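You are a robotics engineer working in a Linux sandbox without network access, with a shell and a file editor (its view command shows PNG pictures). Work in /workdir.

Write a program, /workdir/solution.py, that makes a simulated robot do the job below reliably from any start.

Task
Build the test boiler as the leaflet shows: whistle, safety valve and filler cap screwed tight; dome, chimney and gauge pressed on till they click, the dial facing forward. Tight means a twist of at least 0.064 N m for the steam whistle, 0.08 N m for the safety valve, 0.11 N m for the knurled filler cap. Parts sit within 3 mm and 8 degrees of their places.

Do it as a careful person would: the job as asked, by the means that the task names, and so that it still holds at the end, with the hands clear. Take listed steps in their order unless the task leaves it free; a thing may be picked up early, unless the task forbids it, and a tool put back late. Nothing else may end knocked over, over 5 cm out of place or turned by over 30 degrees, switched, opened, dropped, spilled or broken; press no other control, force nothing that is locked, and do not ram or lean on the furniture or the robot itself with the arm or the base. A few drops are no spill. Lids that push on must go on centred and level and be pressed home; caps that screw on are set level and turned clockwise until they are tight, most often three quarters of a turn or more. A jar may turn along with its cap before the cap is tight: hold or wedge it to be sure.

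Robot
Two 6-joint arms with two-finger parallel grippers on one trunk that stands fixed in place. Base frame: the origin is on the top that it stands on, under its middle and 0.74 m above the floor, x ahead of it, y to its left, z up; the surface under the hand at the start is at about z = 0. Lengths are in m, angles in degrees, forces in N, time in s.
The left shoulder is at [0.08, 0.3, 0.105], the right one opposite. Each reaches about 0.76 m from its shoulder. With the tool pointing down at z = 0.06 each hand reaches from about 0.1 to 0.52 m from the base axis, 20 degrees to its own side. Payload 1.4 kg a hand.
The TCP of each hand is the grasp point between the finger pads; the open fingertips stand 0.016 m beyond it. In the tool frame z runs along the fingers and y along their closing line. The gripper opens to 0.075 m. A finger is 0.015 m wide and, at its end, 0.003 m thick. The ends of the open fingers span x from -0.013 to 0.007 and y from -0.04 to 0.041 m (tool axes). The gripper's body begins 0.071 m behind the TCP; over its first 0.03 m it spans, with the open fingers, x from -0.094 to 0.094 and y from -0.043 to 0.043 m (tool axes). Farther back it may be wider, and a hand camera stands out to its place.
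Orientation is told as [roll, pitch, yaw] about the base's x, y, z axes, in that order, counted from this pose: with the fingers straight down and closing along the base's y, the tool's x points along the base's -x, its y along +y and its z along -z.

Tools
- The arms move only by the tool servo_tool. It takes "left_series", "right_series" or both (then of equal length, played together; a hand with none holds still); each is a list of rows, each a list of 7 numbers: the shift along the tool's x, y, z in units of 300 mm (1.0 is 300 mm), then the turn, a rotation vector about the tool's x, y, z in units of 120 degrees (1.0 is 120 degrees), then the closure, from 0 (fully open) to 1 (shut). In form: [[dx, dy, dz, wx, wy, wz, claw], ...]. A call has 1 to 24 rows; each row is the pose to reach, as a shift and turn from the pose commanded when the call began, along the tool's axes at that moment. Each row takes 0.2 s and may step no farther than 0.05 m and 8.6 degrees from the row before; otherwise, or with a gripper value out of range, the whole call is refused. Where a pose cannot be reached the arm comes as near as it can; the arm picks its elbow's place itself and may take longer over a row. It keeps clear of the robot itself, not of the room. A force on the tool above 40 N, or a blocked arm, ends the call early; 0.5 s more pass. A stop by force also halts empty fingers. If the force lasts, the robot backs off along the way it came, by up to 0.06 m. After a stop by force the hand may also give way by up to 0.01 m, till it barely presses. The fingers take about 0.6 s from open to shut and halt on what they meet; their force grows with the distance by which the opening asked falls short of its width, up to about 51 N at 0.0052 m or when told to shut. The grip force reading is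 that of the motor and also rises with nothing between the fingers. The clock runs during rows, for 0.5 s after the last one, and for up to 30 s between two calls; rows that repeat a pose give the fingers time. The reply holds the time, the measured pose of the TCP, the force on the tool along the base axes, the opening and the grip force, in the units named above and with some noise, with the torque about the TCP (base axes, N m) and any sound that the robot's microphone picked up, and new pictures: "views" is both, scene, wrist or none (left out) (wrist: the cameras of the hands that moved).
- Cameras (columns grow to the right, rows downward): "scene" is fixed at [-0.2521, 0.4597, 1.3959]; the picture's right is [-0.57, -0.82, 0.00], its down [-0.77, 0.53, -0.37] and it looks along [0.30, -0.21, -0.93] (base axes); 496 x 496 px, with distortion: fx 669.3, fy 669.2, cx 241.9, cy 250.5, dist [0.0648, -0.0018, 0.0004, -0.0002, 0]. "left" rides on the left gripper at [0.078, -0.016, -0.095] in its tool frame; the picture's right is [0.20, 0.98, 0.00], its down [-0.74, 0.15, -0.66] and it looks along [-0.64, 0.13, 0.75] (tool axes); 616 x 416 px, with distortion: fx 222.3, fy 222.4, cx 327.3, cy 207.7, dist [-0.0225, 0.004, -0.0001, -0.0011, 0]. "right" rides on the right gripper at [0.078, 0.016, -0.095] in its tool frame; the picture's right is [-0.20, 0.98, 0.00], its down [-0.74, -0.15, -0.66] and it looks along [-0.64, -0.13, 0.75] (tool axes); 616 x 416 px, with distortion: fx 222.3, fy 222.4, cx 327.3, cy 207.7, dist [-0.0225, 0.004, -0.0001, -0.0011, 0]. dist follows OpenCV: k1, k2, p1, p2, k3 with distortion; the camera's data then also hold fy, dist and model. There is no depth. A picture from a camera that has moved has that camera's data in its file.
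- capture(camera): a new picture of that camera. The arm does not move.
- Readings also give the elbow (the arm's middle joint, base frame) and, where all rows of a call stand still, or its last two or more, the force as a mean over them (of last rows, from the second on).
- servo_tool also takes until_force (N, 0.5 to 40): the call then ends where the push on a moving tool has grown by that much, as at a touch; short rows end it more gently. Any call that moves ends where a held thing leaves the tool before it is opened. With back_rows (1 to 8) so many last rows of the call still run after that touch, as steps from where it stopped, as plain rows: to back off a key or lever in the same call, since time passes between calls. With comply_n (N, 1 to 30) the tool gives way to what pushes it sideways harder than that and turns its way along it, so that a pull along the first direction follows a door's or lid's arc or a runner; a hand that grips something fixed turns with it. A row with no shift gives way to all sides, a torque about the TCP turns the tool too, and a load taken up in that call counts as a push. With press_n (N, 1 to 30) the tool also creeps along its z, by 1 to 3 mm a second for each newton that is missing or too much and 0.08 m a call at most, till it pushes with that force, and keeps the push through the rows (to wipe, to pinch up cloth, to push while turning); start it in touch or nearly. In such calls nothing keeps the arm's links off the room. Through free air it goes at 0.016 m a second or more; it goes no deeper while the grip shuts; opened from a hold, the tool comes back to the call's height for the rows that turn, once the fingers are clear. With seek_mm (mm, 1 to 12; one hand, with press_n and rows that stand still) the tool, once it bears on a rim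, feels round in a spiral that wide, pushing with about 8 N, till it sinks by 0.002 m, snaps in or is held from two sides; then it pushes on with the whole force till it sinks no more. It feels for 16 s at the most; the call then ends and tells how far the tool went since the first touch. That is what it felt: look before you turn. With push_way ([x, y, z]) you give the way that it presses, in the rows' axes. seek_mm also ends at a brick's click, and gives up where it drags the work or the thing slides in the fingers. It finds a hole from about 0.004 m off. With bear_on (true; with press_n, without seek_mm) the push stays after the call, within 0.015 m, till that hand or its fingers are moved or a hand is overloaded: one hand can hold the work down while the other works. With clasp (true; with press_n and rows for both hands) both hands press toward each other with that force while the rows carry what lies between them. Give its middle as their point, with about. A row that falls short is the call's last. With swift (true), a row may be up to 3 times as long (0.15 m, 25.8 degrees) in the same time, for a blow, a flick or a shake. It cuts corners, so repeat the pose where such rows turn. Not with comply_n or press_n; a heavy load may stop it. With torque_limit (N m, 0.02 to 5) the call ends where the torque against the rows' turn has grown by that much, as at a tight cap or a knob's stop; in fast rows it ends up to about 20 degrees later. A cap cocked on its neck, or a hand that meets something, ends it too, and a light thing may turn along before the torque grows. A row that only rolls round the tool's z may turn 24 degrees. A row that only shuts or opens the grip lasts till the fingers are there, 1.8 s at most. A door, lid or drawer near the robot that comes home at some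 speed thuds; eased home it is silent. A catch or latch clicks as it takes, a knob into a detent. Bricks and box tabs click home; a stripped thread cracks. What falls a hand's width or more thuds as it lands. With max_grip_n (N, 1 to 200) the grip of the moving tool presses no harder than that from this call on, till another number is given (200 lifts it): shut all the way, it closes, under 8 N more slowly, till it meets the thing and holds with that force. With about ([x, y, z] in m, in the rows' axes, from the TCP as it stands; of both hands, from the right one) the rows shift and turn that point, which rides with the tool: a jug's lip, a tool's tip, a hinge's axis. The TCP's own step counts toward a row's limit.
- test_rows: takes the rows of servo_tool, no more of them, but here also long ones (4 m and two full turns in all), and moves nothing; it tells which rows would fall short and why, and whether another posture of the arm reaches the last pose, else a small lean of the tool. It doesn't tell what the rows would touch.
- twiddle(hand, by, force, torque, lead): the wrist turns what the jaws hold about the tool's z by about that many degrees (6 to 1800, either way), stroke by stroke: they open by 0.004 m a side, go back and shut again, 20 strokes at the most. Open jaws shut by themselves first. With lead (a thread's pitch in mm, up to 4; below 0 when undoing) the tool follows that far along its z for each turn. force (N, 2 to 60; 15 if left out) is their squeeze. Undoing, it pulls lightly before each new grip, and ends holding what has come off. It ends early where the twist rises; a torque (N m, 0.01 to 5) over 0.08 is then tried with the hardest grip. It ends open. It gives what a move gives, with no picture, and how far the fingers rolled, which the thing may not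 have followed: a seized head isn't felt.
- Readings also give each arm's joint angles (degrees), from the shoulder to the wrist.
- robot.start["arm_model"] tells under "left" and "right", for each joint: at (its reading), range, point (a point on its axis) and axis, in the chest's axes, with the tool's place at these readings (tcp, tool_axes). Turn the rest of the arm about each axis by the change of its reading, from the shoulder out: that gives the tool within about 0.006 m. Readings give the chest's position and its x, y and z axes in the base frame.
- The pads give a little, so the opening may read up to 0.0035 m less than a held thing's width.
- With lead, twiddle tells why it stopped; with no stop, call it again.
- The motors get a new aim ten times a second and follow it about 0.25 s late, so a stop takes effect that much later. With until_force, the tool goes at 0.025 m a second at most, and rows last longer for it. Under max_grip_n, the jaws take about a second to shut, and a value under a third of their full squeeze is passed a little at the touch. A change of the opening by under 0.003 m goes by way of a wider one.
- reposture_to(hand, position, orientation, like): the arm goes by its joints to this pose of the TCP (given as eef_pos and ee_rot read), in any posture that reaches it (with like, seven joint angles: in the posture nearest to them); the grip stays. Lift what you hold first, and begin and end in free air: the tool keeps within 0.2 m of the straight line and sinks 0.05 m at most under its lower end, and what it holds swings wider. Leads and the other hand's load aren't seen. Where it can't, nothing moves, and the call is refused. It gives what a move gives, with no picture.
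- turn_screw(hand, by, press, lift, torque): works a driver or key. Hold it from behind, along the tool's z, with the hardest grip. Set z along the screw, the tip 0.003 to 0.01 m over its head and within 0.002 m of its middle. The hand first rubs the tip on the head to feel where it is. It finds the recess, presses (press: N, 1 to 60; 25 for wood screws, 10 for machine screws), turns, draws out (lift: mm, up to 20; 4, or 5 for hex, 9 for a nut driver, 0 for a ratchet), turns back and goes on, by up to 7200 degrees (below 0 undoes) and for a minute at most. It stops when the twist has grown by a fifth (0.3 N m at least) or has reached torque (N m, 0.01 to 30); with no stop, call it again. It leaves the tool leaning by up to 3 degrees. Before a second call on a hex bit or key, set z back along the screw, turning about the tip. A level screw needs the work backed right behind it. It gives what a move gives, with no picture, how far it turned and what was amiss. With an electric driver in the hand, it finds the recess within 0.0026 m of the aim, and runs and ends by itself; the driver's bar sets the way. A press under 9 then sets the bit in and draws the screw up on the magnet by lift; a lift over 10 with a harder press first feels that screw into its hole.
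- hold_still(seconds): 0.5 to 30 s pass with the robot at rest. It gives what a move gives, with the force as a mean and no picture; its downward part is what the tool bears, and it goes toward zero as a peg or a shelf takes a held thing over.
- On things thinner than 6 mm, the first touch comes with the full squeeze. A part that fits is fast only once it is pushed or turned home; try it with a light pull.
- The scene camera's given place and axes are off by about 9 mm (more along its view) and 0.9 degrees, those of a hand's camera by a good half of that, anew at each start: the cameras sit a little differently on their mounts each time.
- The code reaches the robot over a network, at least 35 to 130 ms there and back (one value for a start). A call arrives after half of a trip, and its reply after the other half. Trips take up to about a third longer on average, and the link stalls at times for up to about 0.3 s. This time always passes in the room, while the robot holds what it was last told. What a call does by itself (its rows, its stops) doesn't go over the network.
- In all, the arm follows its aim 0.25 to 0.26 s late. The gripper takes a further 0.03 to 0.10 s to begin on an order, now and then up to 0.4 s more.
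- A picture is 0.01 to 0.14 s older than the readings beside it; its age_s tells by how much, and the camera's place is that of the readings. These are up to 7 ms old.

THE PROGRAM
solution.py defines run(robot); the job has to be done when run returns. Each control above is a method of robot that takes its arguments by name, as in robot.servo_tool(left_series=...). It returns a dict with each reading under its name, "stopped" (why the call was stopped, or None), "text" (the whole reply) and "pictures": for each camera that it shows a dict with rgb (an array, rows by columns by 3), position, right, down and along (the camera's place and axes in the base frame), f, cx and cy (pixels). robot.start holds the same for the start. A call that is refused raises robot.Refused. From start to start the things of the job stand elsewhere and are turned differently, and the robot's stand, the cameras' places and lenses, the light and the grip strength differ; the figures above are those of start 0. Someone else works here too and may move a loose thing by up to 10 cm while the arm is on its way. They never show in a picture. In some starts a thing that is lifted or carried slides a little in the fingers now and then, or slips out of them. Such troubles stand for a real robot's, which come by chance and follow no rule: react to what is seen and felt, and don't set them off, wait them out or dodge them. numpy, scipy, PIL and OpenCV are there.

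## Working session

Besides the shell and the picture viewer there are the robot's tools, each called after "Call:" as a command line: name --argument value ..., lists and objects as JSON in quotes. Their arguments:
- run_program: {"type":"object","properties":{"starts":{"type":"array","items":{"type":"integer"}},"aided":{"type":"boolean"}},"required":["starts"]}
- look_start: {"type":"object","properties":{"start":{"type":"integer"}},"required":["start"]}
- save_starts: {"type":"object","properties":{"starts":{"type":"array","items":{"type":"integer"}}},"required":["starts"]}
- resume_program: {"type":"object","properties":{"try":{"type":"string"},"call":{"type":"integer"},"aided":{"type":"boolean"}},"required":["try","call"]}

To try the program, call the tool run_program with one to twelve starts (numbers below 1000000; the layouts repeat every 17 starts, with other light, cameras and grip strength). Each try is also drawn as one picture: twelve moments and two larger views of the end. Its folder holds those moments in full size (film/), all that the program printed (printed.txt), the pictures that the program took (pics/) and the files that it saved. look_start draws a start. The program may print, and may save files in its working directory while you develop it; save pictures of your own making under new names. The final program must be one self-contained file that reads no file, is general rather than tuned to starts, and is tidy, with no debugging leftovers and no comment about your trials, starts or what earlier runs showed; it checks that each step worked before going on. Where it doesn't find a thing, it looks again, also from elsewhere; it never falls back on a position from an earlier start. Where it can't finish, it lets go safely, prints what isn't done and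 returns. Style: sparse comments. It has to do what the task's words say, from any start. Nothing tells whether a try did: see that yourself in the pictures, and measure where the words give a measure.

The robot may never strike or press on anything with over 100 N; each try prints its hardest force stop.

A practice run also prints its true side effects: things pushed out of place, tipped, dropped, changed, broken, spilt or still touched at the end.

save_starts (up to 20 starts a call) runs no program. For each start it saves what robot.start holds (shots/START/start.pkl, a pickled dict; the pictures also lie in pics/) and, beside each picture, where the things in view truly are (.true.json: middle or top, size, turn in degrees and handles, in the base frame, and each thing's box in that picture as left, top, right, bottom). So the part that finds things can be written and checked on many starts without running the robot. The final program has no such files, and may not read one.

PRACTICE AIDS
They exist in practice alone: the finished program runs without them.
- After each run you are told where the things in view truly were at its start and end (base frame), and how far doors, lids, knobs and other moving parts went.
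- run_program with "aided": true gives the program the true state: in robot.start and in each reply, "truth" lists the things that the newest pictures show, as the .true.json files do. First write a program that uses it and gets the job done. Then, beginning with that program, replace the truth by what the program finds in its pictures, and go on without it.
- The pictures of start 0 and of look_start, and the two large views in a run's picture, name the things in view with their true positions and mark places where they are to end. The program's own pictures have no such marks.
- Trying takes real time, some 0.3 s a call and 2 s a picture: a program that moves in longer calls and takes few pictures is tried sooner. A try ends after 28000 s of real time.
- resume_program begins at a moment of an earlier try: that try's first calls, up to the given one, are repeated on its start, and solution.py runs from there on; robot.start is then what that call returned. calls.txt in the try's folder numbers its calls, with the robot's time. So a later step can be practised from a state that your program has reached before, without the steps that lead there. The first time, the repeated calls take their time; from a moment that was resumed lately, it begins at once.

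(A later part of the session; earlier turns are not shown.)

```bash
cd /workdir; cat src/d_arm.py src/e_space.py
```

```text
# ---------------------------------------------------------------- arms

FULL_GAP = 75 * MM
DRAG = np.array([.55, .9, 1.1, 1.1, 1., .95]) * DEG
STIFFNESS = np.array([80, 80, 80, 10, 10, 10])
BACKLASH, SPARE, LEAST_SPARE = .2 * DEG, 4 * DEG, 1.5 * DEG
FOLDED = np.array([0, -15, 65, 85, 90, 0]) * DEG
# Doubts on: joint offsets, sag, backlash, two terms of eccentricity, the base, the tool and a local remainder.
ARM_DOUBT = np.r_[[.03] * 6, [.08] * 6, [.003] * 6, [.008] * 12, spread(9, .5), spread(5, 1), spread(.7, .18)]
LOCAL = slice(42, 48)
# The left hand as balls (x, y, z, radius), for keeping clear of the robot itself.
BALLS = np.array([[85, -20, -142, 17], [-34, -5, -177, 33], [-53, 25, -59, 39], [-69, -40, -66, 25], [4, 41, -1, 3],
                  [3, -38, 3, 5], [-4, 52, -62, 14], [-8, -40, -57, 24]]) * MM
MAST = (np.array([.021, 0, 0]), np.array([-.072, 0, .3]), .032)
SELF_MARGIN = 10 * MM
# Below this row a hand's camera sees only the gripper.
LAST_ROW = 305
UPPER_ARM = Shape([cone('black', 46, (-46, 310), sides=8)])


def gap_to_rod(points, a, b):
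    t = np.clip((points - a) @ (b - a) / ((b - a) @ (b - a)), 0, 1)
    return norm(points - a - t[:, None] * (b - a))


class Chain:
    def __init__(self, start, name):
        model, chest = start['arm_model'][name], np.array(start['chest position'])
        self.real = norm(np.array(model['axis'])) > .5
        self.zero, self.limits = (np.array(model[key])[self.real] * DEG for key in ('at', 'range'))
        self.points = np.array(model['point'])[self.real] + chest
        self.axes = unit(np.array(model['axis'])[self.real])
        self.tool = pose(Rotation.from_matrix(np.array(model['tool_axes']).T).as_matrix(), model['tcp'] + chest)

    def links(self, q):
        T, frames = EYE, []
        for point, axis, angle in zip(self.points, self.axes, q - self.zero):
            R = cv2.Rodrigues(axis * angle)[0]
            T = T @ pose(R, point - R @ point)
            frames.append(T)
        return np.array(frames)

    def rods(self, q):
        """Foot, upper arm, forearm and hand, each as two ends and a radius."""
        frames, foot = self.links(q), self.points[0] * [1, 1, 0]
        joints = [apply(frames[k], self.points[k + 1]) for k in range(3)] + [(frames[-1] @ self.tool)[:3, 3]]
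        return [(foot + [0, -.073, .042], foot + [0, .073, .042], .045), *zip(joints, joints[1:], (.05, .05, .08))]

    def forward(self, q):
        """The tool's pose and its Jacobian along the tool's own axes."""
        frames = self.links(q)
        T = frames[-1] @ self.tool
        axes = np.einsum('nij,nj->ni', frames[:, :3, :3], self.axes)
        levers = T[:3, 3] - np.einsum('nij,nj->ni', frames[:, :3, :3], self.points) - frames[:, :3, 3]
        return T, np.c_[np.cross(axes, levers) @ T[:3, :3], axes @ T[:3, :3]].T

    def inverse(self, goal, q, margin=0.):
        """Joint angles near q that reach the goal, or None."""
        low, high = (self.limits + [margin, -margin]).T
        scale, last = np.array([1, 1, 1, .2, .2, .2]), np.inf
        for _ in range(40):
            T, J = self.forward(q)
            error, J = between(T, goal) * scale, J * scale[:, None]
            if norm(error) < 1e-5 and (low <= q).all() and (q <= high).all():
                return q
            if abs(norm(error) - last) < 1e-3 * norm(error):
                break
            last = norm(error)
            step = np.linalg.solve(J.T @ J + 1e-5 * np.eye(6), J.T @ error)
            q = np.clip(q + step * min(1, .4 / (abs(step).max() + 1e-12)), low, high)
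        return None


class Arm:
    """One arm with its hand and camera. `pose` is where the tool truly is, as far as the filter knows."""

    def __init__(self, robot, world, name):
        self.robot, self.world, self.name = robot, world, name
        self.chain, self.outward = Chain(robot.start, name), 1 if name == 'left' else -1
        self.errors = np.zeros(len(ARM_DOUBT))
        self.slot = world.enter(self, ARM_DOUBT)
        self.q = np.array(robot.start[name + '_joint angles'])[self.chain.real] * DEG
        self.slack, self.way, self.drag = np.zeros(6), np.zeros(6), DRAG.copy()
        self.drag_cov = np.tile(np.diag([.1, .2]) ** 2 * DEG ** 2, (6, 1, 1))
        self.load, self.held, self.push, self.astray, self.heard = None, 0., np.zeros(3), False, []
        self.fixtures = [MAST, *Chain(robot.start, 'right' if name == 'left' else 'left').rods(FOLDED)]
        self.read(robot.start)
        self.aim, self.opening = self.q.copy(), self.gap
        picture = Picture(robot.start['pictures'][name], LAST_ROW)
        self.camera = Thing(world, 'camera', inv(self.chain.forward(self.q)[0]) @ picture.given, spread(5, .35), self)
        self.view = View(self.camera, picture)
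        raised = (self.stance(0, reach, height, lean * DEG)
                  for reach in (.15, .2, .27, .36) for height, lean in ((.1, 0), (.15, 0), (.19, 15), (.24, 30)))
        self.cruising = [q for q in map(self.posture, raised) if q is not None]

    def read(self, reply):
        R = Rotation.from_euler('xyz', reply[self.name + '_ee_rot'], degrees=True).as_matrix()
        rough = np.array(reply[self.name + '_joint angles'])[self.chain.real] * DEG
        T, J = self.chain.forward(rough)
        weight = 1 / spread(.04, .04)
        miss = between(T, pose(R, reply[self.name + '_eef_pos']) @ DOWN)
        rows = np.vstack([J * weight[:, None], np.eye(6) / (.15 * DEG)])
        q = rough + np.linalg.lstsq(rows, np.r_[miss * weight, np.zeros(6)], rcond=None)[0]
        self.drift(norm(q - self.q))
        self.reply, self.q, self.gap = reply, q, reply[self.name + '_finger_gap']
        self.force, self.moment = (np.array(reply[self.name + key]) for key in ('_wrist_force', '_moment'))
        self.listen(reply)

    def listen(self, reply):
        for line in reply.get('text', '').splitlines():
            if line.startswith('heard'):
                self.heard += re.findall('snap|click|pop|crack|thud', line)

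    def drift(self, travel):
        """The local remainder of the arm's error fades as the joints move."""
        keep = np.exp(-travel / (50 * DEG))
        i = np.arange(self.slot.start, self.slot.stop)[LOCAL]
        self.errors = np.r_[self.errors[:LOCAL.start], keep * self.errors[LOCAL]]
        self.world.cov[i] *= keep
        self.world.cov[:, i] *= keep
        self.world.cov[i, i] += (1 - keep ** 2) * ARM_DOUBT[LOCAL] ** 2

    def imagine(self, q, slack):
        """Takes the arm to stand otherwise, without moving it, and tells how it stood."""
        before = self.q, self.slack
        self.drift(norm(q - self.q))
        self.q, self.slack = q, slack
        return before

    def nudge(self, error):
        self.errors = self.errors + error

    def causes(self, q, slack):
        T, J = self.chain.forward(q)
        up = T[2, :3]
        return np.array([np.ones(6), up @ J[:3] + np.cross([-.044, 0, -.15], up) @ J[3:], slack, np.sin(q), np.cos(q)])

    def bent(self, q, slack):
        T, J = self.chain.forward(q + (self.errors[:30].reshape(5, 6) * self.causes(q, slack)).sum(0))
        return twist(self.errors[30:36]) @ T @ twist(self.errors[36:42] + self.errors[LOCAL]), J

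    @property
    def pose(self):
        return self.bent(self.q, self.slack)[0]

    def jacobian(self):
        T, J = self.bent(self.q, self.slack)
        A = np.zeros((6, len(self.world.cov)))
        A[:, self.slot] = np.hstack([*(J * c for c in self.causes(self.q, self.slack)), adjoint(inv(T)), np.eye(6), np.eye(6)])
        return A

    def own_room(self, q):
        """How far the hand is from the robot itself."""
        balls = apply(self.chain.forward(q)[0], BALLS[:, :3] * [1, self.outward, 1])
        return min((gap_to_rod(balls, a, b) - r - BALLS[:, 3]).min() for a, b, r in self.chain.rods(q)[:2] + self.fixtures)

    def spare(self, q):
        return np.minimum(q - self.chain.limits[:, 0], self.chain.limits[:, 1] - q).min()

    def solve(self, goal, q, slack=None, margin=DEG):
        """Joint readings near q at which the tool truly is at the goal, or None."""
        for leeway in (-10 * DEG, -10 * DEG, margin):
            flaw = inv(self.bent(q, self.slack if slack is None else slack)[0]) @ self.chain.forward(q)[0]
            q = self.chain.inverse(goal @ flaw, q, leeway)
            if q is None:
                break
        return q

    def posture(self, goal, spare=SPARE):
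        """Joint readings for a goal anywhere, with some travel to spare, or None."""
        away = goal[:3, 3] + [-.044, 0, -.15] @ goal[:3, :3].T - self.chain.points[0]
        bearing = np.arctan2(away[1], away[0])
        side = np.sign(self.chain.axes[0, 2])
        q = np.array([side * bearing, 10 * DEG, 110 * DEG, 60 * DEG, 90 * DEG, side * wrap(bearing - heading(goal))])
        return self.solve(goal, q, np.zeros(6), spare) if abs(q[5]) < 135 * DEG and norm(away) < .62 else None

    def need(self, goal, near=None):
        q = self.solve(goal, self.q if near is None else near, np.zeros(6))
        if q is None:
            raise Trouble(f'the {self.name} arm cannot reach its goal')
        return q

    def line(self, goals, pace=1.):
        """Joint path along straight lines through the goals; it may cut corners that are out of reach."""
        here, path = self.pose, [self.q]
        for goal in goals:
            step = between(here, goal)
            count = int(max(norm(step[:3]) / .03, norm(step[3:]) / (6 * DEG)) / pace) + 1
            for k in range(1, count + 1):
                q = self.solve(here @ twist(step * k / count), path[-1])
                path += [] if q is None else [q]
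            here = goal
        if q is None:
            raise Trouble(f'the {self.name} arm cannot reach its goal')
        return path[1:]

    def series(self, aims):
        origin, claw = self.chain.forward(self.aim)[0], float(np.clip(1 - self.opening / FULL_GAP, 0, 1))
        rows = [np.zeros(6)]
        for aim in aims:
            row = between(origin, self.chain.forward(aim)[0])
            if norm(row[3:] - rows[-1][3:]) > np.pi:
                row[3:] -= 2 * np.pi * unit(row[3:])
            rows.append(row)
        return {self.name + '_series': [[*map(float, row / spread(300, 120)), claw] for row in rows[1:]]}

    def allows(self, path):
        """Asks the robot whether it would follow the path without meeting itself."""
        pick = np.unique(np.linspace(0, len(path) - 1, 24).round().astype(int))
        return 'fall short:' not in self.robot.test_rows(**self.series([path[i] for i in pick]))['text']

    def send(self, aims, **options):
        """Plays joint aims as rows, cut into allowed steps and calls."""
        rows, waiting = [self.aim], [np.clip(aim, *(self.chain.limits + [.3 * DEG, -.3 * DEG]).T) for aim in aims]
        while waiting:
            step = between(self.chain.forward(rows[-1])[0], self.chain.forward(waiting[0])[0])
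            if norm(step[:3]) < .048 and norm(step[3:]) < 8.3 * DEG:
                rows.append(waiting.pop(0))
            else:
                waiting.insert(0, (rows[-1] + waiting[0]) / 2)
        while len(rows) > 1:
            turned = np.cumsum(abs(np.diff(rows[:25], axis=0)).sum(1))
            count = 24 if np.ptp(rows[:25], axis=0).sum() < 2 else max(1, int((turned < 2).sum()))
            try:
                self.read(self.robot.servo_tool(**self.series(rows[1:count + 1]), **options))
            except self.robot.Refused as refusal:
                raise Trouble(f'a move was refused ({refusal})')
            rows = rows[min(count, len(rows) - 1):]
            self.aim, stop = rows[0], self.reply['stopped'] or ''
            halted = stop or 'as far as the arm can' in self.reply['text']
            if halted:
                self.lose_aim()
                dbg(self, 'STOP', extra(self.reply))  #DBG
            if self.load and (self.gap < self.held - 5 * MM or 'left the tool' in stop):
                raise Slipped(f'the {self.load.name} has slipped out of the fingers')
            if halted:
                raise Stopped(f'the {self.name} arm was stopped')

    def lose_aim(self):
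        self.aim, self.astray = self.q.copy(), True
        self.drag_cov[:, 0, :] = self.drag_cov[:, :, 0] = 0
        self.drag_cov[:, 0, 0] = (3 * self.drag) ** 2

    def strain(self, q):
        """How far the joints must be led to give the force `push` at the load."""
        if not self.push.any():
            return np.zeros(6)
        T, J = self.bent(q, self.slack)
        force, point = self.push @ T[:3, :3], apply(self.load.local, self.load.shape.bounds.mean(0))
        return (force @ J[:3] + np.cross(point, force) @ J[3:]) / STIFFNESS

    def drive(self, path, rest=2, free=True):
        """Follows a joint path, leading each joint by its friction; free moves also teach that friction."""
        q, slack, aims = self.q, self.slack, []
        lead, way = .6 * np.clip(self.aim - self.strain(q) - q, -self.drag, self.drag), np.zeros(6)
        for target in path:
            moving = abs(target - q) > .02 * DEG
            way = np.where(moving, np.sign(target - q), way)
            lead = np.where(moving, way * self.drag, lead)
            slack = np.clip(slack + (target - q) * moving / BACKLASH, -1, 1)
            q = np.where(moving, target, q)
            aims.append(q + lead + self.strain(q))
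        before = self.q
        self.send(aims + aims[-1:] * rest)
        self.slack = np.clip(self.slack + (self.q - before) / BACKLASH, -1, 1) if len(path) == 1 else slack
        if free:
            self.learn(way, way != 0, norm(self.q - before), .25 * DEG)

    def learn(self, way, moved, travel, noise):
        """Updates each joint's friction, and the aim that the motors are taken to hold."""
        self.aim, lag = self.aim.copy(), self.aim - self.strain(self.q) - self.q
        for j, cov in enumerate(self.drag_cov):
            cov += np.eye(2) * (.025 * DEG + .002 * travel) ** 2
            if moved[j]:
                h = np.array([1, -way[j]])
                gain = cov @ h / (h @ cov @ h + noise ** 2)
                offset, more = gain * (way[j] * self.drag[j] - lag[j])
                self.aim[j] += offset
                self.drag[j] = np.clip(self.drag[j] + more, .5 * DRAG[j], 2 * DRAG[j])
                cov -= np.outer(gain, h @ cov)

    def dither(self, q):
        """Rocks the joints about q with a fading swing, which leaves them there in spite of their friction."""
        J = self.chain.forward(q)[1]
        sways = [np.array([1, a, b, c, d, 1]) * self.drag for a in (1, -1) for b in (1, -1) for c in (1, -1) for d in (1, -1)]
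        sway = min(sways, key=lambda s: norm(J[:3] @ s) - 2 * min(SELF_MARGIN, *(self.own_room(q + k * s) for k in (1.7, -1.7))))
        swings = np.repeat(np.linspace(1.7, .3, 11) * (-1) ** np.arange(11), 2)
        middle = q + self.strain(q)
        self.send([middle + swing * sway for swing in swings] + [middle])
        self.slack, self.astray = np.zeros(6), False
        self.learn(np.zeros(6), np.ones(6), 0, .07 * DEG)

    def follow(self, path, free=True):
        last = path[-2] if len(path) > 1 else self.q
        if abs(path[-1] - last).max() > 1.5 * DEG:
            path = [*path[:-1], last + .8 * (path[-1] - last), path[-1]]
        self.drive(path, free=free)

    def move(self, *goals, pace=1., free=True):
        self.follow(self.line(goals, pace), free)

    def miss(self, goal):
        error = between(self.pose, goal)
        return max(norm(error[:3]), norm(error[3:]) * .06)

    def settle(self, goal, within):
        if self.miss(goal) > 3 * MM:
            self.move(goal)
        for slack in (1, 1.5):
            if self.miss(goal) > slack * within:
                self.dither(self.need(goal))

    def bear_down(self, force):
        """Presses the load straight down with this force beyond the joints' friction."""
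        self.push = np.array([0, 0, -force])
        strain = self.strain(self.q)
        aim = self.q + strain + self.drag * np.clip(strain / (.3 * DEG), -1, 1)
        self.send(list(np.linspace(self.aim, aim, 6)[1:]) + [aim] * 2)

    def relax(self):
        self.push = np.zeros(3)
        self.send([(self.aim + self.q) / 2, self.q])

    def grip(self, opening, force=200):
        self.opening = opening
        self.send([self.aim] * 3, max_grip_n=force)

    def fingers(self):
        return Shape(finger_solids(self.gap / MM))

    def calibrate(self):
        """Finds the camera's place on the hand from the fingers in its picture."""
        fingers = Thing(self.world, 'fingers', EYE, spread(.1, .05), self)
        fingers.shape = self.fingers()
        return self.world.spot(self.view, fingers)

    def look(self, *things):
        """Takes a picture and fits these things in it, the largest first."""
        reply = self.robot.capture(camera=self.name)
        self.listen(reply)
        picture = Picture(reply['pictures'][self.name], LAST_ROW)
        shoulder, elbow, _ = self.chain.rods(self.q)[1]
        upright = Rotation.align_vectors([elbow - shoulder], [(0, 0, 1)])[0].as_matrix()
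        picture.hide_grey(UPPER_ARM, inv(self.camera.pose) @ pose(upright, shoulder))
        self.view = View(self.camera, picture, [(self.fingers(), inv(self.camera.local))])
        return [self.world.spot(self.view, thing) for thing in things]

    def orient(self, thing):
        """Finds which way a fitting's hexagon faces in the last picture."""
        start, yaws, scores = thing.local, np.arange(6) * 10 * DEG, []
        for yaw in yaws:
            thing.local = start @ turn(z=yaw)
            scores.append(self.world.match(self.view, thing).score)
        thing.local = start
        thing.spin(np.angle(np.exp(6j * yaws) @ scores) / 6)
        dbg(self, 'orient', np.array(scores), vec(between(start, thing.local))[5])  #DBG

    def stance(self, bearing, reach, height, lean=0., roll=0.):
        """A tool pose over the table, told from the arm's foot; with lean the fingers point outward."""
        place = shift(*self.chain.points[0, :2]) @ turn(z=bearing) @ shift(reach, 0, height)
        return place @ turn(y=-lean) @ turn(z=roll) @ DOWN


# ---------------------------------------------------------------- free space

PALM = np.vstack([skin([box('', (-94, 40), (-43, 43), (-71, -130)), box('', (40, 96), (-43, 43), (-78, -130))], 16),
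                  skin([cone('', 60, (-160, -290), (-44, 0), sides=8)], 50)])
WAY_MARGIN = 16 * MM
SIDESTEPS = [twist(sign * step) for step in np.diag(spread((5, 2, 5), 3))[:5] for sign in (1, -1)]


class Space:
    """The room that a hand has, at one opening and with what it carries, among the things as they now stand."""

    def __init__(self, arm, gap, load=None, without=()):
        self.arm = arm
        self.cloud = np.vstack([skin(finger_solids(gap / MM), 7), PALM])
        if load:
            self.cloud = np.vstack([self.cloud, apply(load.local, load.hull.points[::4])])
        self.blocks = [(t.hull, inv(t.pose)) for t in arm.world.things.values() if t is not load and t not in without]
        self.rims = (20 if load else 5) * MM

    def room_at(self, T):
        cloud = apply(T, self.cloud)
        low = cloud[:, 2].min()
        room = min(max(low - self.rims, min(low, 5 * MM)), .04)
        for hull, back in self.blocks:
            points = apply(back, cloud)
            near = ((points > hull.bounds[0] - room) & (points < hull.bounds[1] + room)).all(1)
            if near.any():
                room = min(room, hull.distance(points[near]).min())
        return room

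    def leg(self, a, b):
        step = between(self.arm.chain.forward(a)[0], self.arm.chain.forward(b)[0])
        count = int(max(norm(step[:3]) / .025, norm(step[3:]) / (6 * DEG), abs(b - a).max() / (6 * DEG))) + 1
        return [a + (b - a) * k / count for k in range(1, count + 1)]

    def passable(self, path, ends):
        """Near its ends a way may be as tight as they are; farther off it must keep the full margin."""
        for q in path:
            T = self.arm.bent(q, np.zeros(6))[0]
            far = [norm(T[:3, 3] - at) for at, _, _ in ends]
            if self.arm.own_room(q) < min(SELF_MARGIN, *(own + .05 * d - MM for d, (_, _, own) in zip(far, ends))):
                return False
            if self.room_at(T) < min(WAY_MARGIN, *(room + .15 * d - MM for d, (_, room, _) in zip(far, ends))):
                return False
        return True

    def end(self, q):
        T = self.arm.bent(q, np.zeros(6))[0]
        return T[:3, 3], self.room_at(T), self.arm.own_room(q)

    def exit(self, start, q, wanted=20 * MM):
        """Tool poses that lead from a tight place out to free room, straight up if that will do, and the joints there."""
        least, own = min(self.room_at(start), 4 * MM) - MM, min(self.arm.own_room(q), SELF_MARGIN) - MM
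        spare = min(SPARE, self.arm.spare(q) - .3 * DEG)
        queue, seen, best, best_room = [(0., 0, [start], q)], set(), ([start], q), -np.inf
        while queue and len(seen) < 600 and best_room < wanted:
            _, _, path, q = heapq.heappop(queue)
            T = path[-1]
            key = tuple((between(start, T) / spread((3, 1.5, 3), 2)).round())
            if key in seen:
                continue
            seen.add(key)
            room = self.room_at(T)
            q = self.arm.solve(T, q, np.zeros(6), spare) if room > least else None
            if q is None or self.arm.own_room(q) < own:
                continue
            if room > best_room + .5 * MM:
                best, best_room = (path, q), room
            for k, U in enumerate([above(T, 5 * MM)] + [T @ step for step in SIDESTEPS]):
                aside = norm((U - start)[:2, 3]) + .06 * norm(between(start, U)[3:])
                heapq.heappush(queue, (.3 * aside - U[2, 3] - 2 * room, 20 * len(seen) + k, path + [U], q))
        return best

    def route(self, goal, straight=True):
        """A clear joint path from where the arm is, straight or by way of raised postures."""
        arm, start = self.arm, self.arm.q
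        ends, known = [self.end(start), self.end(goal)], {}

        def clear(a, b):
            key = a.tobytes() + b.tobytes()
            if key not in known:
                known[key] = self.passable([a + (b - a) * t for t in fractions(2 * len(self.leg(a, b)))], ends)
            return known[key]

        def raised(t):
            middle = start + (goal - start) * t
            return [np.r_[middle[0], q[1:5], middle[5]] for q in arm.cruising]

        ways = [[]] * straight + [[v] for t in (0, .25, .5, .75, 1) for v in raised(t)]
        ways += [[v, w] for v in raised(0) for w in raised(1)]
        ways.sort(key=lambda way: norm(np.diff([start, *way, goal], axis=0) * [1, 1, 1, .6, .6, .3]).sum())
        for way in ways:
            legs = list(zip([start, *way], [*way, goal]))
            if all(clear(a, b) for a, b in legs):
                path = [q for a, b in legs for q in self.leg(a, b) + [b]][:-1]
                if arm.allows(path):
                    return path
        raise Trouble(f'the {arm.name} arm finds no way to its goal')


def fractions(count):
    """Even steps from 0 to 1, in an order that meets an obstacle early."""
    return sorted(np.arange(1, count + 1) / count, key=lambda t: (t * count * .618034) % 1)
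```

```bash
cd /workdir; cat src/f_parts.py src/g_righting.py src/i_job.py
```

```text
# ---------------------------------------------------------------- the parts and how to hold them

FINGER_TIP = 16 * MM
ALL_ROUND = range(0, 360, 15)
TURNS = 4


def above(T, height):
    return shift(z=height) @ T


def level(T):
    return shift(*T[:3, 3]) @ turn(z=heading(T))


class Side:
    """A way to close the jaws on a part: their yaw, its width there, and whether they set it upright and turn it."""

    def __init__(self, yaw, width, rights=True, turns=True):
        self.yaw, self.width, self.rights = yaw * DEG, width * MM, rights
        self.play = spread((ANY, .3, ANY), (.4 if rights else ANY, ANY, .4 if turns else ANY))


class Foot:
    """The half size of a part that lies between lips, how far inside them to aim, and the pitch that clears the far one."""

    def __init__(self, half, leeway, pitch):
        self.half, self.leeway, self.pitch = np.array(half) * MM, np.array(leeway) * MM, pitch


class Part:
    """Where a part belongs, how deep it engages, and the ways to hold it; `girth` is the hold and bite after a fall."""

    def __init__(self, name, base, seat, depth, hold, girth, sides, spins, leans=(0, 10, -10, 20, -20, 30), banks=(0,),
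                 bite=7, force=200, weight=0., torque=None, pitch=0., clicks=False, foot=None):
        self.name, self.base, self.seat, self.depth = name, base, shift(*np.array(seat) * MM), depth * MM
        self.spins, self.force, self.weight, self.torque, self.clicks = spins, force, weight, torque, clicks
        self.round, self.release = len(spins) > 2, (10 if torque else 7) * MM
        self.tilts = sorted(((lean, bank) for lean in leans for bank in banks), key=norm)
        self.hold, self.bite, self.girth, self.sides, self.foot = hold, bite * MM, girth, sides, foot
        self.lead, self.thread = pitch * MM / (2 * np.pi), TURNS * pitch * MM
        self.free = 8 * MM - self.thread if torque else 5 * MM

    def contact(self, side, bank):
        return shift(z=self.hold * MM) @ turn(z=side.yaw) @ turn(x=bank * DEG) @ DOWN

    def grasp(self, contact, lean=0):
        return contact @ turn(y=lean * DEG) @ shift(z=self.bite - FINGER_TIP)


def both(yaw, width, **more):
    return [Side(yaw, width, **more), Side(yaw + 180, width, **more)]


def fitting(name, hold, girth, width, **more):
    sides = [Side(yaw, width, turns=False) for yaw in ALL_ROUND]
    return Part(name, 'barrel', (STUDS[name][0], 0, BUSH_Z), STUDS[name][2], hold, girth, sides, ALL_ROUND, **more)


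PARTS = [
    Part('burner', 'firebox', (WORKS_X, 0, PLATE_Z), 4.6, 16, (9, 3), both(90, 54) + both(0, 30), (0, 180), force=25,
         foot=Foot((27, 15), (3, 3), 5)),
    Part('barrel', 'firebox', (WORKS_X, 0, CRADLE_Z), 6.8, AXIS_Z, (AXIS_Z, 8), both(0, 56, rights=False), (0,),
         (0, 10, -10, 20, -20), (0, 10, -10, 18, -18), bite=11, weight=6., foot=Foot((86, 22), (7, 4), 3)),
    fitting('whistle', 24, (28, 2), 12, torque=.064, pitch=1.),
    fitting('valve', 24, (27, 2.5), 14, torque=.08, pitch=1.25),
    fitting('cap', 16, (13, 3), 21.3, torque=.11, pitch=1.5, force=40),
    fitting('dome', 14.5, (13, 4), 29.6, clicks=True),
    fitting('chimney', 22, (45, 5), 21.6, clicks=True),
    Part('gauge', 'firebox', (*POST_AT, COLLAR_Z), 8, 29.1, (29.1, 2.5), both(0, 12) + both(90, 31, rights=False), (0,),
         banks=(0, 12, -12, 18, 24, -24, 30, -30), bite=5, clicks=True)]


Plan = namedtuple('Plan', 'arm side contact grasp spin value')


def ease(space, goals, enough):
    """From 0 to 1, how freely the hand stands at all of the goals; 0 if it cannot."""
    arm, worst = space.arm, 1.
    for goal in goals:
        q = arm.posture(goal, LEAST_SPARE)
        if q is None:
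            return 0.
        worst = min(worst, (arm.own_room(q) - SELF_MARGIN) / .02, (space.room_at(goal) - 1.5 * MM) / enough,
                    (arm.spare(q) - LEAST_SPARE) / (5 * DEG), (arm.chain.limits[5, 1] - abs(q[5])) / (25 * DEG))
        if worst < -.4:
            return 0.
    return worst if worst > .1 else .1 * np.exp(10 * (worst - .1))


def opening_for(width):
    return min(width + 18 * MM, FULL_GAP)


def bearing(arm, T):
    return np.arctan2(*(T[:3, 3] - arm.chain.points[0])[1::-1])


def askew(arm, T):
    return abs(wrap(heading(T) - bearing(arm, T)))


def choose(arms, part, start, seat, best_value=0.):
    """The easiest way to take the part from the start (None: any) to the seat with one grasp, if one beats the value."""
    best = None

    @lru_cache(None)
    def space(arm, gap):
        return Space(arm, gap, without=[arm.world.things[part.name]])

    for lean, bank in part.tilts:
        worth = 1 / (1 + np.hypot(lean, bank) / 25)
        for arm in arms:
            setting = {}
            for side in part.sides:
                if bank and side.rights:
                    continue
                contact, width = part.contact(side, bank), side.width
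                grasp = part.grasp(contact, lean)
                if worth <= best_value:
                    return best
                taking = 1.
                if start is not None:
                    at = level(start) @ grasp
                    taking = ease(space(arm, opening_for(width)), [at, above(at, 15 * MM)], 8 * MM) * (1 - .03 * askew(arm, at))
                if taking * worth <= best_value:
                    continue
                for spin in part.spins:
                    goal = seat @ turn(z=spin * DEG) @ grasp
                    key = round(heading(goal) / DEG) % 360 if part.round else (spin, side)
                    if key not in setting:
                        goals = [above(goal, part.depth + 6 * MM), goal]
                        if part.torque:
                            goals += [seat @ turn(z=(spin + t) * DEG) @ part.grasp(contact, min(lean, 0)) for t in (-25, 25)]
                        setting[key] = ease(space(arm, width + part.release), goals, 2 * MM if part.name == 'burner' else 6 * MM)
                    value = min(taking, setting[key]) * worth * (1 - .1 * askew(arm, goal))
                    if value > best_value:
                        best, best_value = Plan(arm, side, contact, grasp, spin * DEG, value), value
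    return best



# ---------------------------------------------------------------- setting a fallen part upright

# The gripper's body must pass over the trays' rims.
RIMS = 15 * MM


def rolling_holds(arms, part):
    """The grasps by which a part can be rolled about its x."""
    (height, bite), holds = part.girth, []
    for arm, side, angle in product(arms, part.sides, np.arange(-180, 180, 5) * DEG):
        across, along = abs(np.sin(side.yaw)) > .999, abs(np.cos(side.yaw)) > .999
        if across or along and abs(wrap(angle, np.pi)) < (1 if side.rights else 31) * DEG:
            contact = shift(z=height * MM) @ turn(z=side.yaw) @ turn(x=0. if across else angle) @ DOWN
            holds.append(Plan(arm, side, contact, contact @ turn(y=angle * across) @ shift(z=bite * MM - FINGER_TIP), 0., 0.))
    return holds


def righting(arms, part, starts, places):
    """The first of the fewest regrasps that set the part upright: which start, the plan, and where to set the part down.

    The hand leans one way to take the part and the other way to set it down; a small tilt that is left rights itself.
    """
    holds = rolling_holds(arms, part)
    spots = [shift(*place) @ turn(z=yaw * DEG) for place in places for yaw in range(0, 360, 20)]

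    @lru_cache(None)
    def space(arm, gap):
        return Space(arm, gap, without=[arm.world.things[part.name]])

    def headroom(goal):
        return (apply(goal, PALM)[:, 2].min() - RIMS) / .012 if goal[2, 2] < -.5 else 0.

    def worth(hold, T):
        goal = T @ hold.grasp
        if headroom(goal) <= 0:
            return 0.
        return min(headroom(goal), ease(space(hold.arm, opening_for(hold.side.width)), [goal, above(goal, 15 * MM)], 6 * MM))

    def taking(T, steps):
        best = .003, None, None
        for k, hold in enumerate(holds):
            value = worth(hold, T) if headroom(T @ hold.grasp) > 0 and fits(k, steps) else 0.
            if value > best[0] and min(value, setting(k, steps)[0]) > best[0]:
                best = min(value, setting(k, steps)[0]), hold, setting(k, steps)[1]
        return best

    @lru_cache(None)
    def fits(k, steps):
        """The rolls at which this hold can set the part down, each with the roll to which it then settles."""
        rolls = [(rest + tilt, rest) for tilt in (0, 6, -6, 12, -12) for rest in ((0,), (90, -90), (90, -90, 180))[steps]]
        return [pair for pair in rolls if headroom(spots[0] @ rolled(part.name, pair[0])[1] @ holds[k].grasp) > 0]

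    @lru_cache(None)
    def onward(spot, rest, steps):
        return taking(spots[spot] @ rolled(part.name, rest)[1], steps)[0]

    @lru_cache(None)
    def setting(k, steps):
        best = 0., None
        for (roll, rest), spot in product(fits(k, steps), range(len(spots))):
            T, share = spots[spot] @ rolled(part.name, roll)[1], 1 - abs(roll - rest) / 24
            if best[0] < .35 * share:
                value = worth(holds[k], T) * share
                value = min(value, onward(spot, rest, steps - 1)) if steps and value > best[0] else value
                best = (value, T) if value > best[0] else best
        return best

    ways = []
    for steps, (k, start) in product(range(3), enumerate(starts)):
        value, hold, goal = taking(start, steps)
        ways += [(value / 4 ** steps, k, hold, goal)] if hold else []
        if ways and value > .05:
            break
    if not ways:
        raise Hopeless(f'the {part.name} has fallen where no arm can set it up')
    return max(ways, key=lambda way: way[0])[1:]


# ---------------------------------------------------------------- the job

# Tool poses for a first and a second look over the table: x, y and heading toward the arm's own side, and z.
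LOOKOUTS = [[(.22, .3, 0, .14), (.22, .3, 45, .14), (.2, .24, 20, .14), (.165, .04, 0, .155)],
            [(.22, .3, 80, .135), (.165, .153, 0, .145), (.2, .17, -50, .15), (.28, .12, 10, .14)]]
# The large things first, for they hide the others or look like them.
SOUGHT = ('firebox', 'barrel', 'leaflet', 'burner', 'chimney', 'dome', 'valve', 'whistle', 'cap', 'gauge')
ATTEMPTS = 10


class Job:
    def __init__(self, robot):
        self.robot, self.world = robot, World()
        self.things, self.works, self.homes = self.world.things, [], {}
        self.working, self.step, self.to_do = None, None, list(PARTS)
        self.arms = [Arm(robot, self.world, name) for name in ('left', 'right')]
        self.unsure = [arm for arm in self.arms if not arm.calibrate().good]

    # ---- getting about

    def leave(self, arm):
        """Draws the hand out to free room."""
        for _ in range(4):
            try:
                way = Space(arm, arm.gap, arm.load).exit(arm.pose, arm.q)[0][1:]
                if way:
                    arm.move(*way, free=False)
                if arm.astray:
                    arm.dither(arm.q)
                return
            except Stopped:
                continue
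        raise Trouble(f'the {arm.name} hand cannot get clear')

    def travel(self, arm, q):
        if self.working not in (None, arm):
            self.park()
        self.working = arm
        for straight in (True, False):
            try:
                arm.follow(Space(arm, arm.gap, arm.load).route(q, straight))
                dbg(arm, 'travelled', ((q - arm.q) / DEG).round(1))  #DBG
                return
            except Stopped:
                self.leave(arm)
        raise Trouble(f'the {arm.name} arm is held up on its way')

    def park(self):
        self.leave(self.working)
        self.travel(self.working, FOLDED)

    # ---- finding things

    def view_from(self, arm, q):
        """A list with the view from these joint angles; it is empty if the arm cannot get there."""
        try:
            if q is not None:
                self.travel(arm, q)
                arm.look()
                return [arm.view]
        except Slipped:
            raise
        except Trouble as trouble:
            print(f'one look is left out: {trouble}')
        return []

    def survey(self):
        sought = [Thing(self.world, name, shift(9), np.zeros(6), ground='table' if name in ('firebox', 'leaflet') else 'tray')
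                  for name in SOUGHT]
        views = []
        for lookouts in LOOKOUTS:
            for arm in self.arms:
                for x, y, yaw, z in lookouts:
                    views += self.view_from(arm, arm.posture(shift(x, y * arm.outward, z) @ turn(z=yaw * arm.outward * DEG) @ DOWN))
                    if arm in self.unsure and arm.calibrate().good:
                        self.unsure.remove(arm)
            sought = [thing for thing in sought if not self.world.find(thing, views, on_table)]
            if not sought:
                self.works = [self.things['firebox']]
                self.homes = {name: level(thing.pose) for name, thing in self.things.items()}
                return
        raise Hopeless('not found: ' + ', '.join(thing.name for thing in sought))

    def review(self, view):
        loose = [self.things[name] for name in SOUGHT if name != 'leaflet' and self.things[name].parent is None]
        moved = [thing.name for thing in loose if self.world.recheck(view, thing)]
        if moved:
            raise Trouble('moved: ' + ', '.join(moved))

    def vantages(self, arm, place):
        """Free postures that look at a place from various sides."""
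        space = Space(arm, arm.gap, arm.load)
        distance = norm((place[:3, 3] - arm.chain.points[0])[:2])
        for ahead, aside, roll in ((0, 0, 0), (-.06, .06, -35), (-.06, -.06, 35), (.08, 0, 0), (0, .13, -60), (0, -.13, 60)):
            angle = bearing(arm, place) + aside / max(distance, .2)
            if angle * arm.outward > max(bearing(arm, place) * arm.outward, 0) + .1 or distance > .7:
                angle = bearing(arm, place)
            for height, lean in ((.13, 0), (.16, 0), (.2, 15), (.24, 30)):
                goal = arm.stance(angle, np.clip(distance + ahead, .16, .42), height, lean * DEG, roll * DEG)
                q = arm.posture(goal)
                if q is not None and space.room_at(goal) > 20 * MM and arm.own_room(q) > 2 * SELF_MARGIN:
                    yield q
                    break

    def locate(self, thing):
        """Finds a thing again, looking from more and more sides."""
        place, views = thing.pose, []
        arms = sorted(self.arms, key=lambda arm: norm(place[:3, 3] - arm.chain.points[0]) - .15 * (arm is self.working))
        lookouts = [(arm, q) for arm in ([self.working] if self.working.load else arms) for q in self.vantages(arm, place)]
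        self.working.look()
        views.append(self.working.view)
        for arm, q in lookouts:
            views += self.view_from(arm, q)
            for landmark in self.works if views[-1] is arm.view else ():
                landmark.lost = landmark.lost and self.world.match(arm.view, landmark).evidence < .05
                if not landmark.lost:
                    self.world.spot(arm.view, landmark)
            if not thing.lost:
                return
            thing.jolt, thing.ground = None, 'table' if thing.name == 'firebox' else 'tray'
            if self.world.find(thing, views[-5:], around(thing, .3), 4, .25):
                return
        raise Hopeless(f'the {thing.name} is not to be found')

    # ---- building

    def free_places(self, part):
        """Places on the part's tray, at or between those where things stood at first, nearest to the firebox first."""
        homes = [self.homes[other.name][:3, 3] for other in PARTS if other is part or not (other.foot or part.foot)]
        taken = np.array([thing.middle for thing in self.things.values() if thing.name != part.name])
        places = [(a + b) / 2 for a, b in combinations_with_replacement(homes, 2) if norm(a - b) < .11]
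        if part.name == 'burner':
            along = self.homes['barrel'][:3, 0]
            places += [homes[0] + k * along * (along @ (self.homes['barrel'][:3, 3] - homes[0])) for k in (1, 2)]
        places = [place for place in places if norm((taken - place)[:, :2]).min() > .04]
        return sorted(places, key=lambda place: norm(place - self.works[0].pose[:3, 3]))

    def stopovers(self, part):
        for place, yaw in product(self.free_places(part), (0, 45, -45, 90, -90, 180) if part.name == 'gauge' else (0,)):
            yield shift(*place) @ turn(z=heading(self.homes[part.name]) + yaw * DEG)

    def plan_righting(self, part):
        thing, yaws = self.things[part.name], [0.]
        if part.round:
            thing.spin(np.arctan2(-thing.pose[2, 0], thing.pose[2, 1]))
            self.world.assume(None, thing, thing.pose, spread(ANY, (ANY, ANY, .1)))
            yaws = [yaw for yaw in np.arange(6) * 30 * DEG if abs((thing.pose @ turn(z=yaw))[2, 0]) < .15]
        k, plan, goal = righting(self.arms, part, [thing.pose @ turn(z=yaw) for yaw in yaws], self.free_places(part)[:6])
        thing.spin(yaws[k])
        return Step(self, part, plan, goal)

    def plan(self, part):
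        """The step that seats the part; if it has fallen, or no grasp serves well, a step that leads up to that."""
        if self.things[part.name].fallen:
            return self.plan_righting(part)
        start, seat = self.things[part.name].pose, self.things[part.base].pose @ part.seat
        plan, stopover = choose(self.arms, part, start, seat), None
        value = 2 * plan.value if plan else 0.
        for place in self.stopovers(part):
            if value > .3 or not choose(self.arms, part, None, seat, 1.2 * value + .01):
                break
            first = choose(self.arms, part, start, place, value)
            second = first and choose(self.arms, part, place @ turn(z=first.spin), seat, value)
            if second:
                plan, stopover, value = first, place @ turn(z=first.spin), min(first.value, second.value)
        if plan is None:
            raise Hopeless(f'no arm can take the {part.name} to its place')
        return Step(self, part, plan, stopover)

    def drop(self):
        """Takes in that the load has fallen out of the fingers."""
        arm, thing = self.working, self.working.load
        arm.load, arm.push, thing.steady, thing.lost = None, np.zeros(3), False, True
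        thing.forget(shift(*thing.pose[:2, 3]) @ turn(z=heading(thing.pose)), spread((30, 30, 3), (.1, .1, 30)))
        arm.grip(FULL_GAP if thing.name == 'barrel' else opening_for(arm.held))

    def recover(self):
        """Gets back to empty hands in free room, with the places of all things known."""
        for _ in range(3):
            try:
                self.leave(self.working)
                for thing in [thing for thing in self.things.values() if thing.lost]:
                    self.locate(thing)
                if self.working.load:
                    self.step.put_back()
                    self.leave(self.working)
                return
            except Slipped:
                self.drop()
            except Trouble as trouble:
                print(trouble)
        raise Hopeless('the hand cannot be freed')

    def check_barrel(self):
        barrel = self.things['barrel']
        barrel.loosen(spread((.3, .3, 0), (0, 0, .15)))
        barrel.jolt = doubts(spread(3, 4))
        before = self.world.snapshot()
        fit = self.working.look(*self.works)[-1]
        off = between(PARTS[1].seat, barrel.local)
        dbg(self.working, 'barrel', fs([fit]), vec(off))  #DBG
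        if fit.jolted and norm(off / spread(4, 8)) > 1:
            print('the barrel seems to have shifted on its cradles')
        elif fit.jolted:
            self.world.restore(before)
        barrel.jolt = None

    def build(self):
        while self.to_do:
            part = self.to_do[0]
            for _ in range(ATTEMPTS):
                try:
                    self.step = self.plan(part)
                    dbg(self.step, 'PLAN', part.name, vec(untwist(self.step.grasp)), round(self.step.spin / DEG), 'relay' if self.step.stopover is not None else '')  #DBG
                    if self.step.carry_out():
                        break
                except Trouble as trouble:
                    print(trouble)
                    dbg(self.working, 'TROUBLE', trouble)  #DBG
                    if isinstance(trouble, Slipped):
                        self.drop()
                    self.recover()
            else:
                raise Hopeless(f'the {part.name} could not be fitted')
            self.to_do.pop(0)
            if part.name == 'barrel':
                self.works.append(self.things['barrel'])
            elif part.base == 'barrel':
                self.check_barrel()
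            save(self.robot, (self, None), part.name + '_done')  #DBG

    def finish(self):
        """Lets go of anything still held, low over what is beneath it, and folds the arm away."""
        arm = self.working
        if arm is None:
            return
        try:
            if arm.load:
                self.step.put_back()
        except Trouble:
            with suppress(Trouble):
                arm.send(arm.line([above(arm.pose, -arm.load.pose[2, 3])], .3), until_force=10)
        arm.load, arm.push = None, np.zeros(3)
        with suppress(Trouble):
            arm.grip(max(arm.opening, min(arm.gap + 12 * MM, FULL_GAP)))
            self.park()


def run(robot):
    robot = Spy(robot)  #DBG
    job = Job(robot)
    try:
        job.survey()
        save(robot, (job, None), 'surveyed')  #DBG
        job.build()
    except Exception as trouble:
        print(f'giving up: {trouble}')
        dbg(None, 'GIVING UP', trouble)  #DBG
        __import__('traceback').print_exc(file=sys.stdout)  #DBG
    job.finish()
    print('not done: ' + ', '.join(part.name for part in job.to_do) if job.to_do else 'the boiler is built')
    robot.dump(), flush()  #DBG
```

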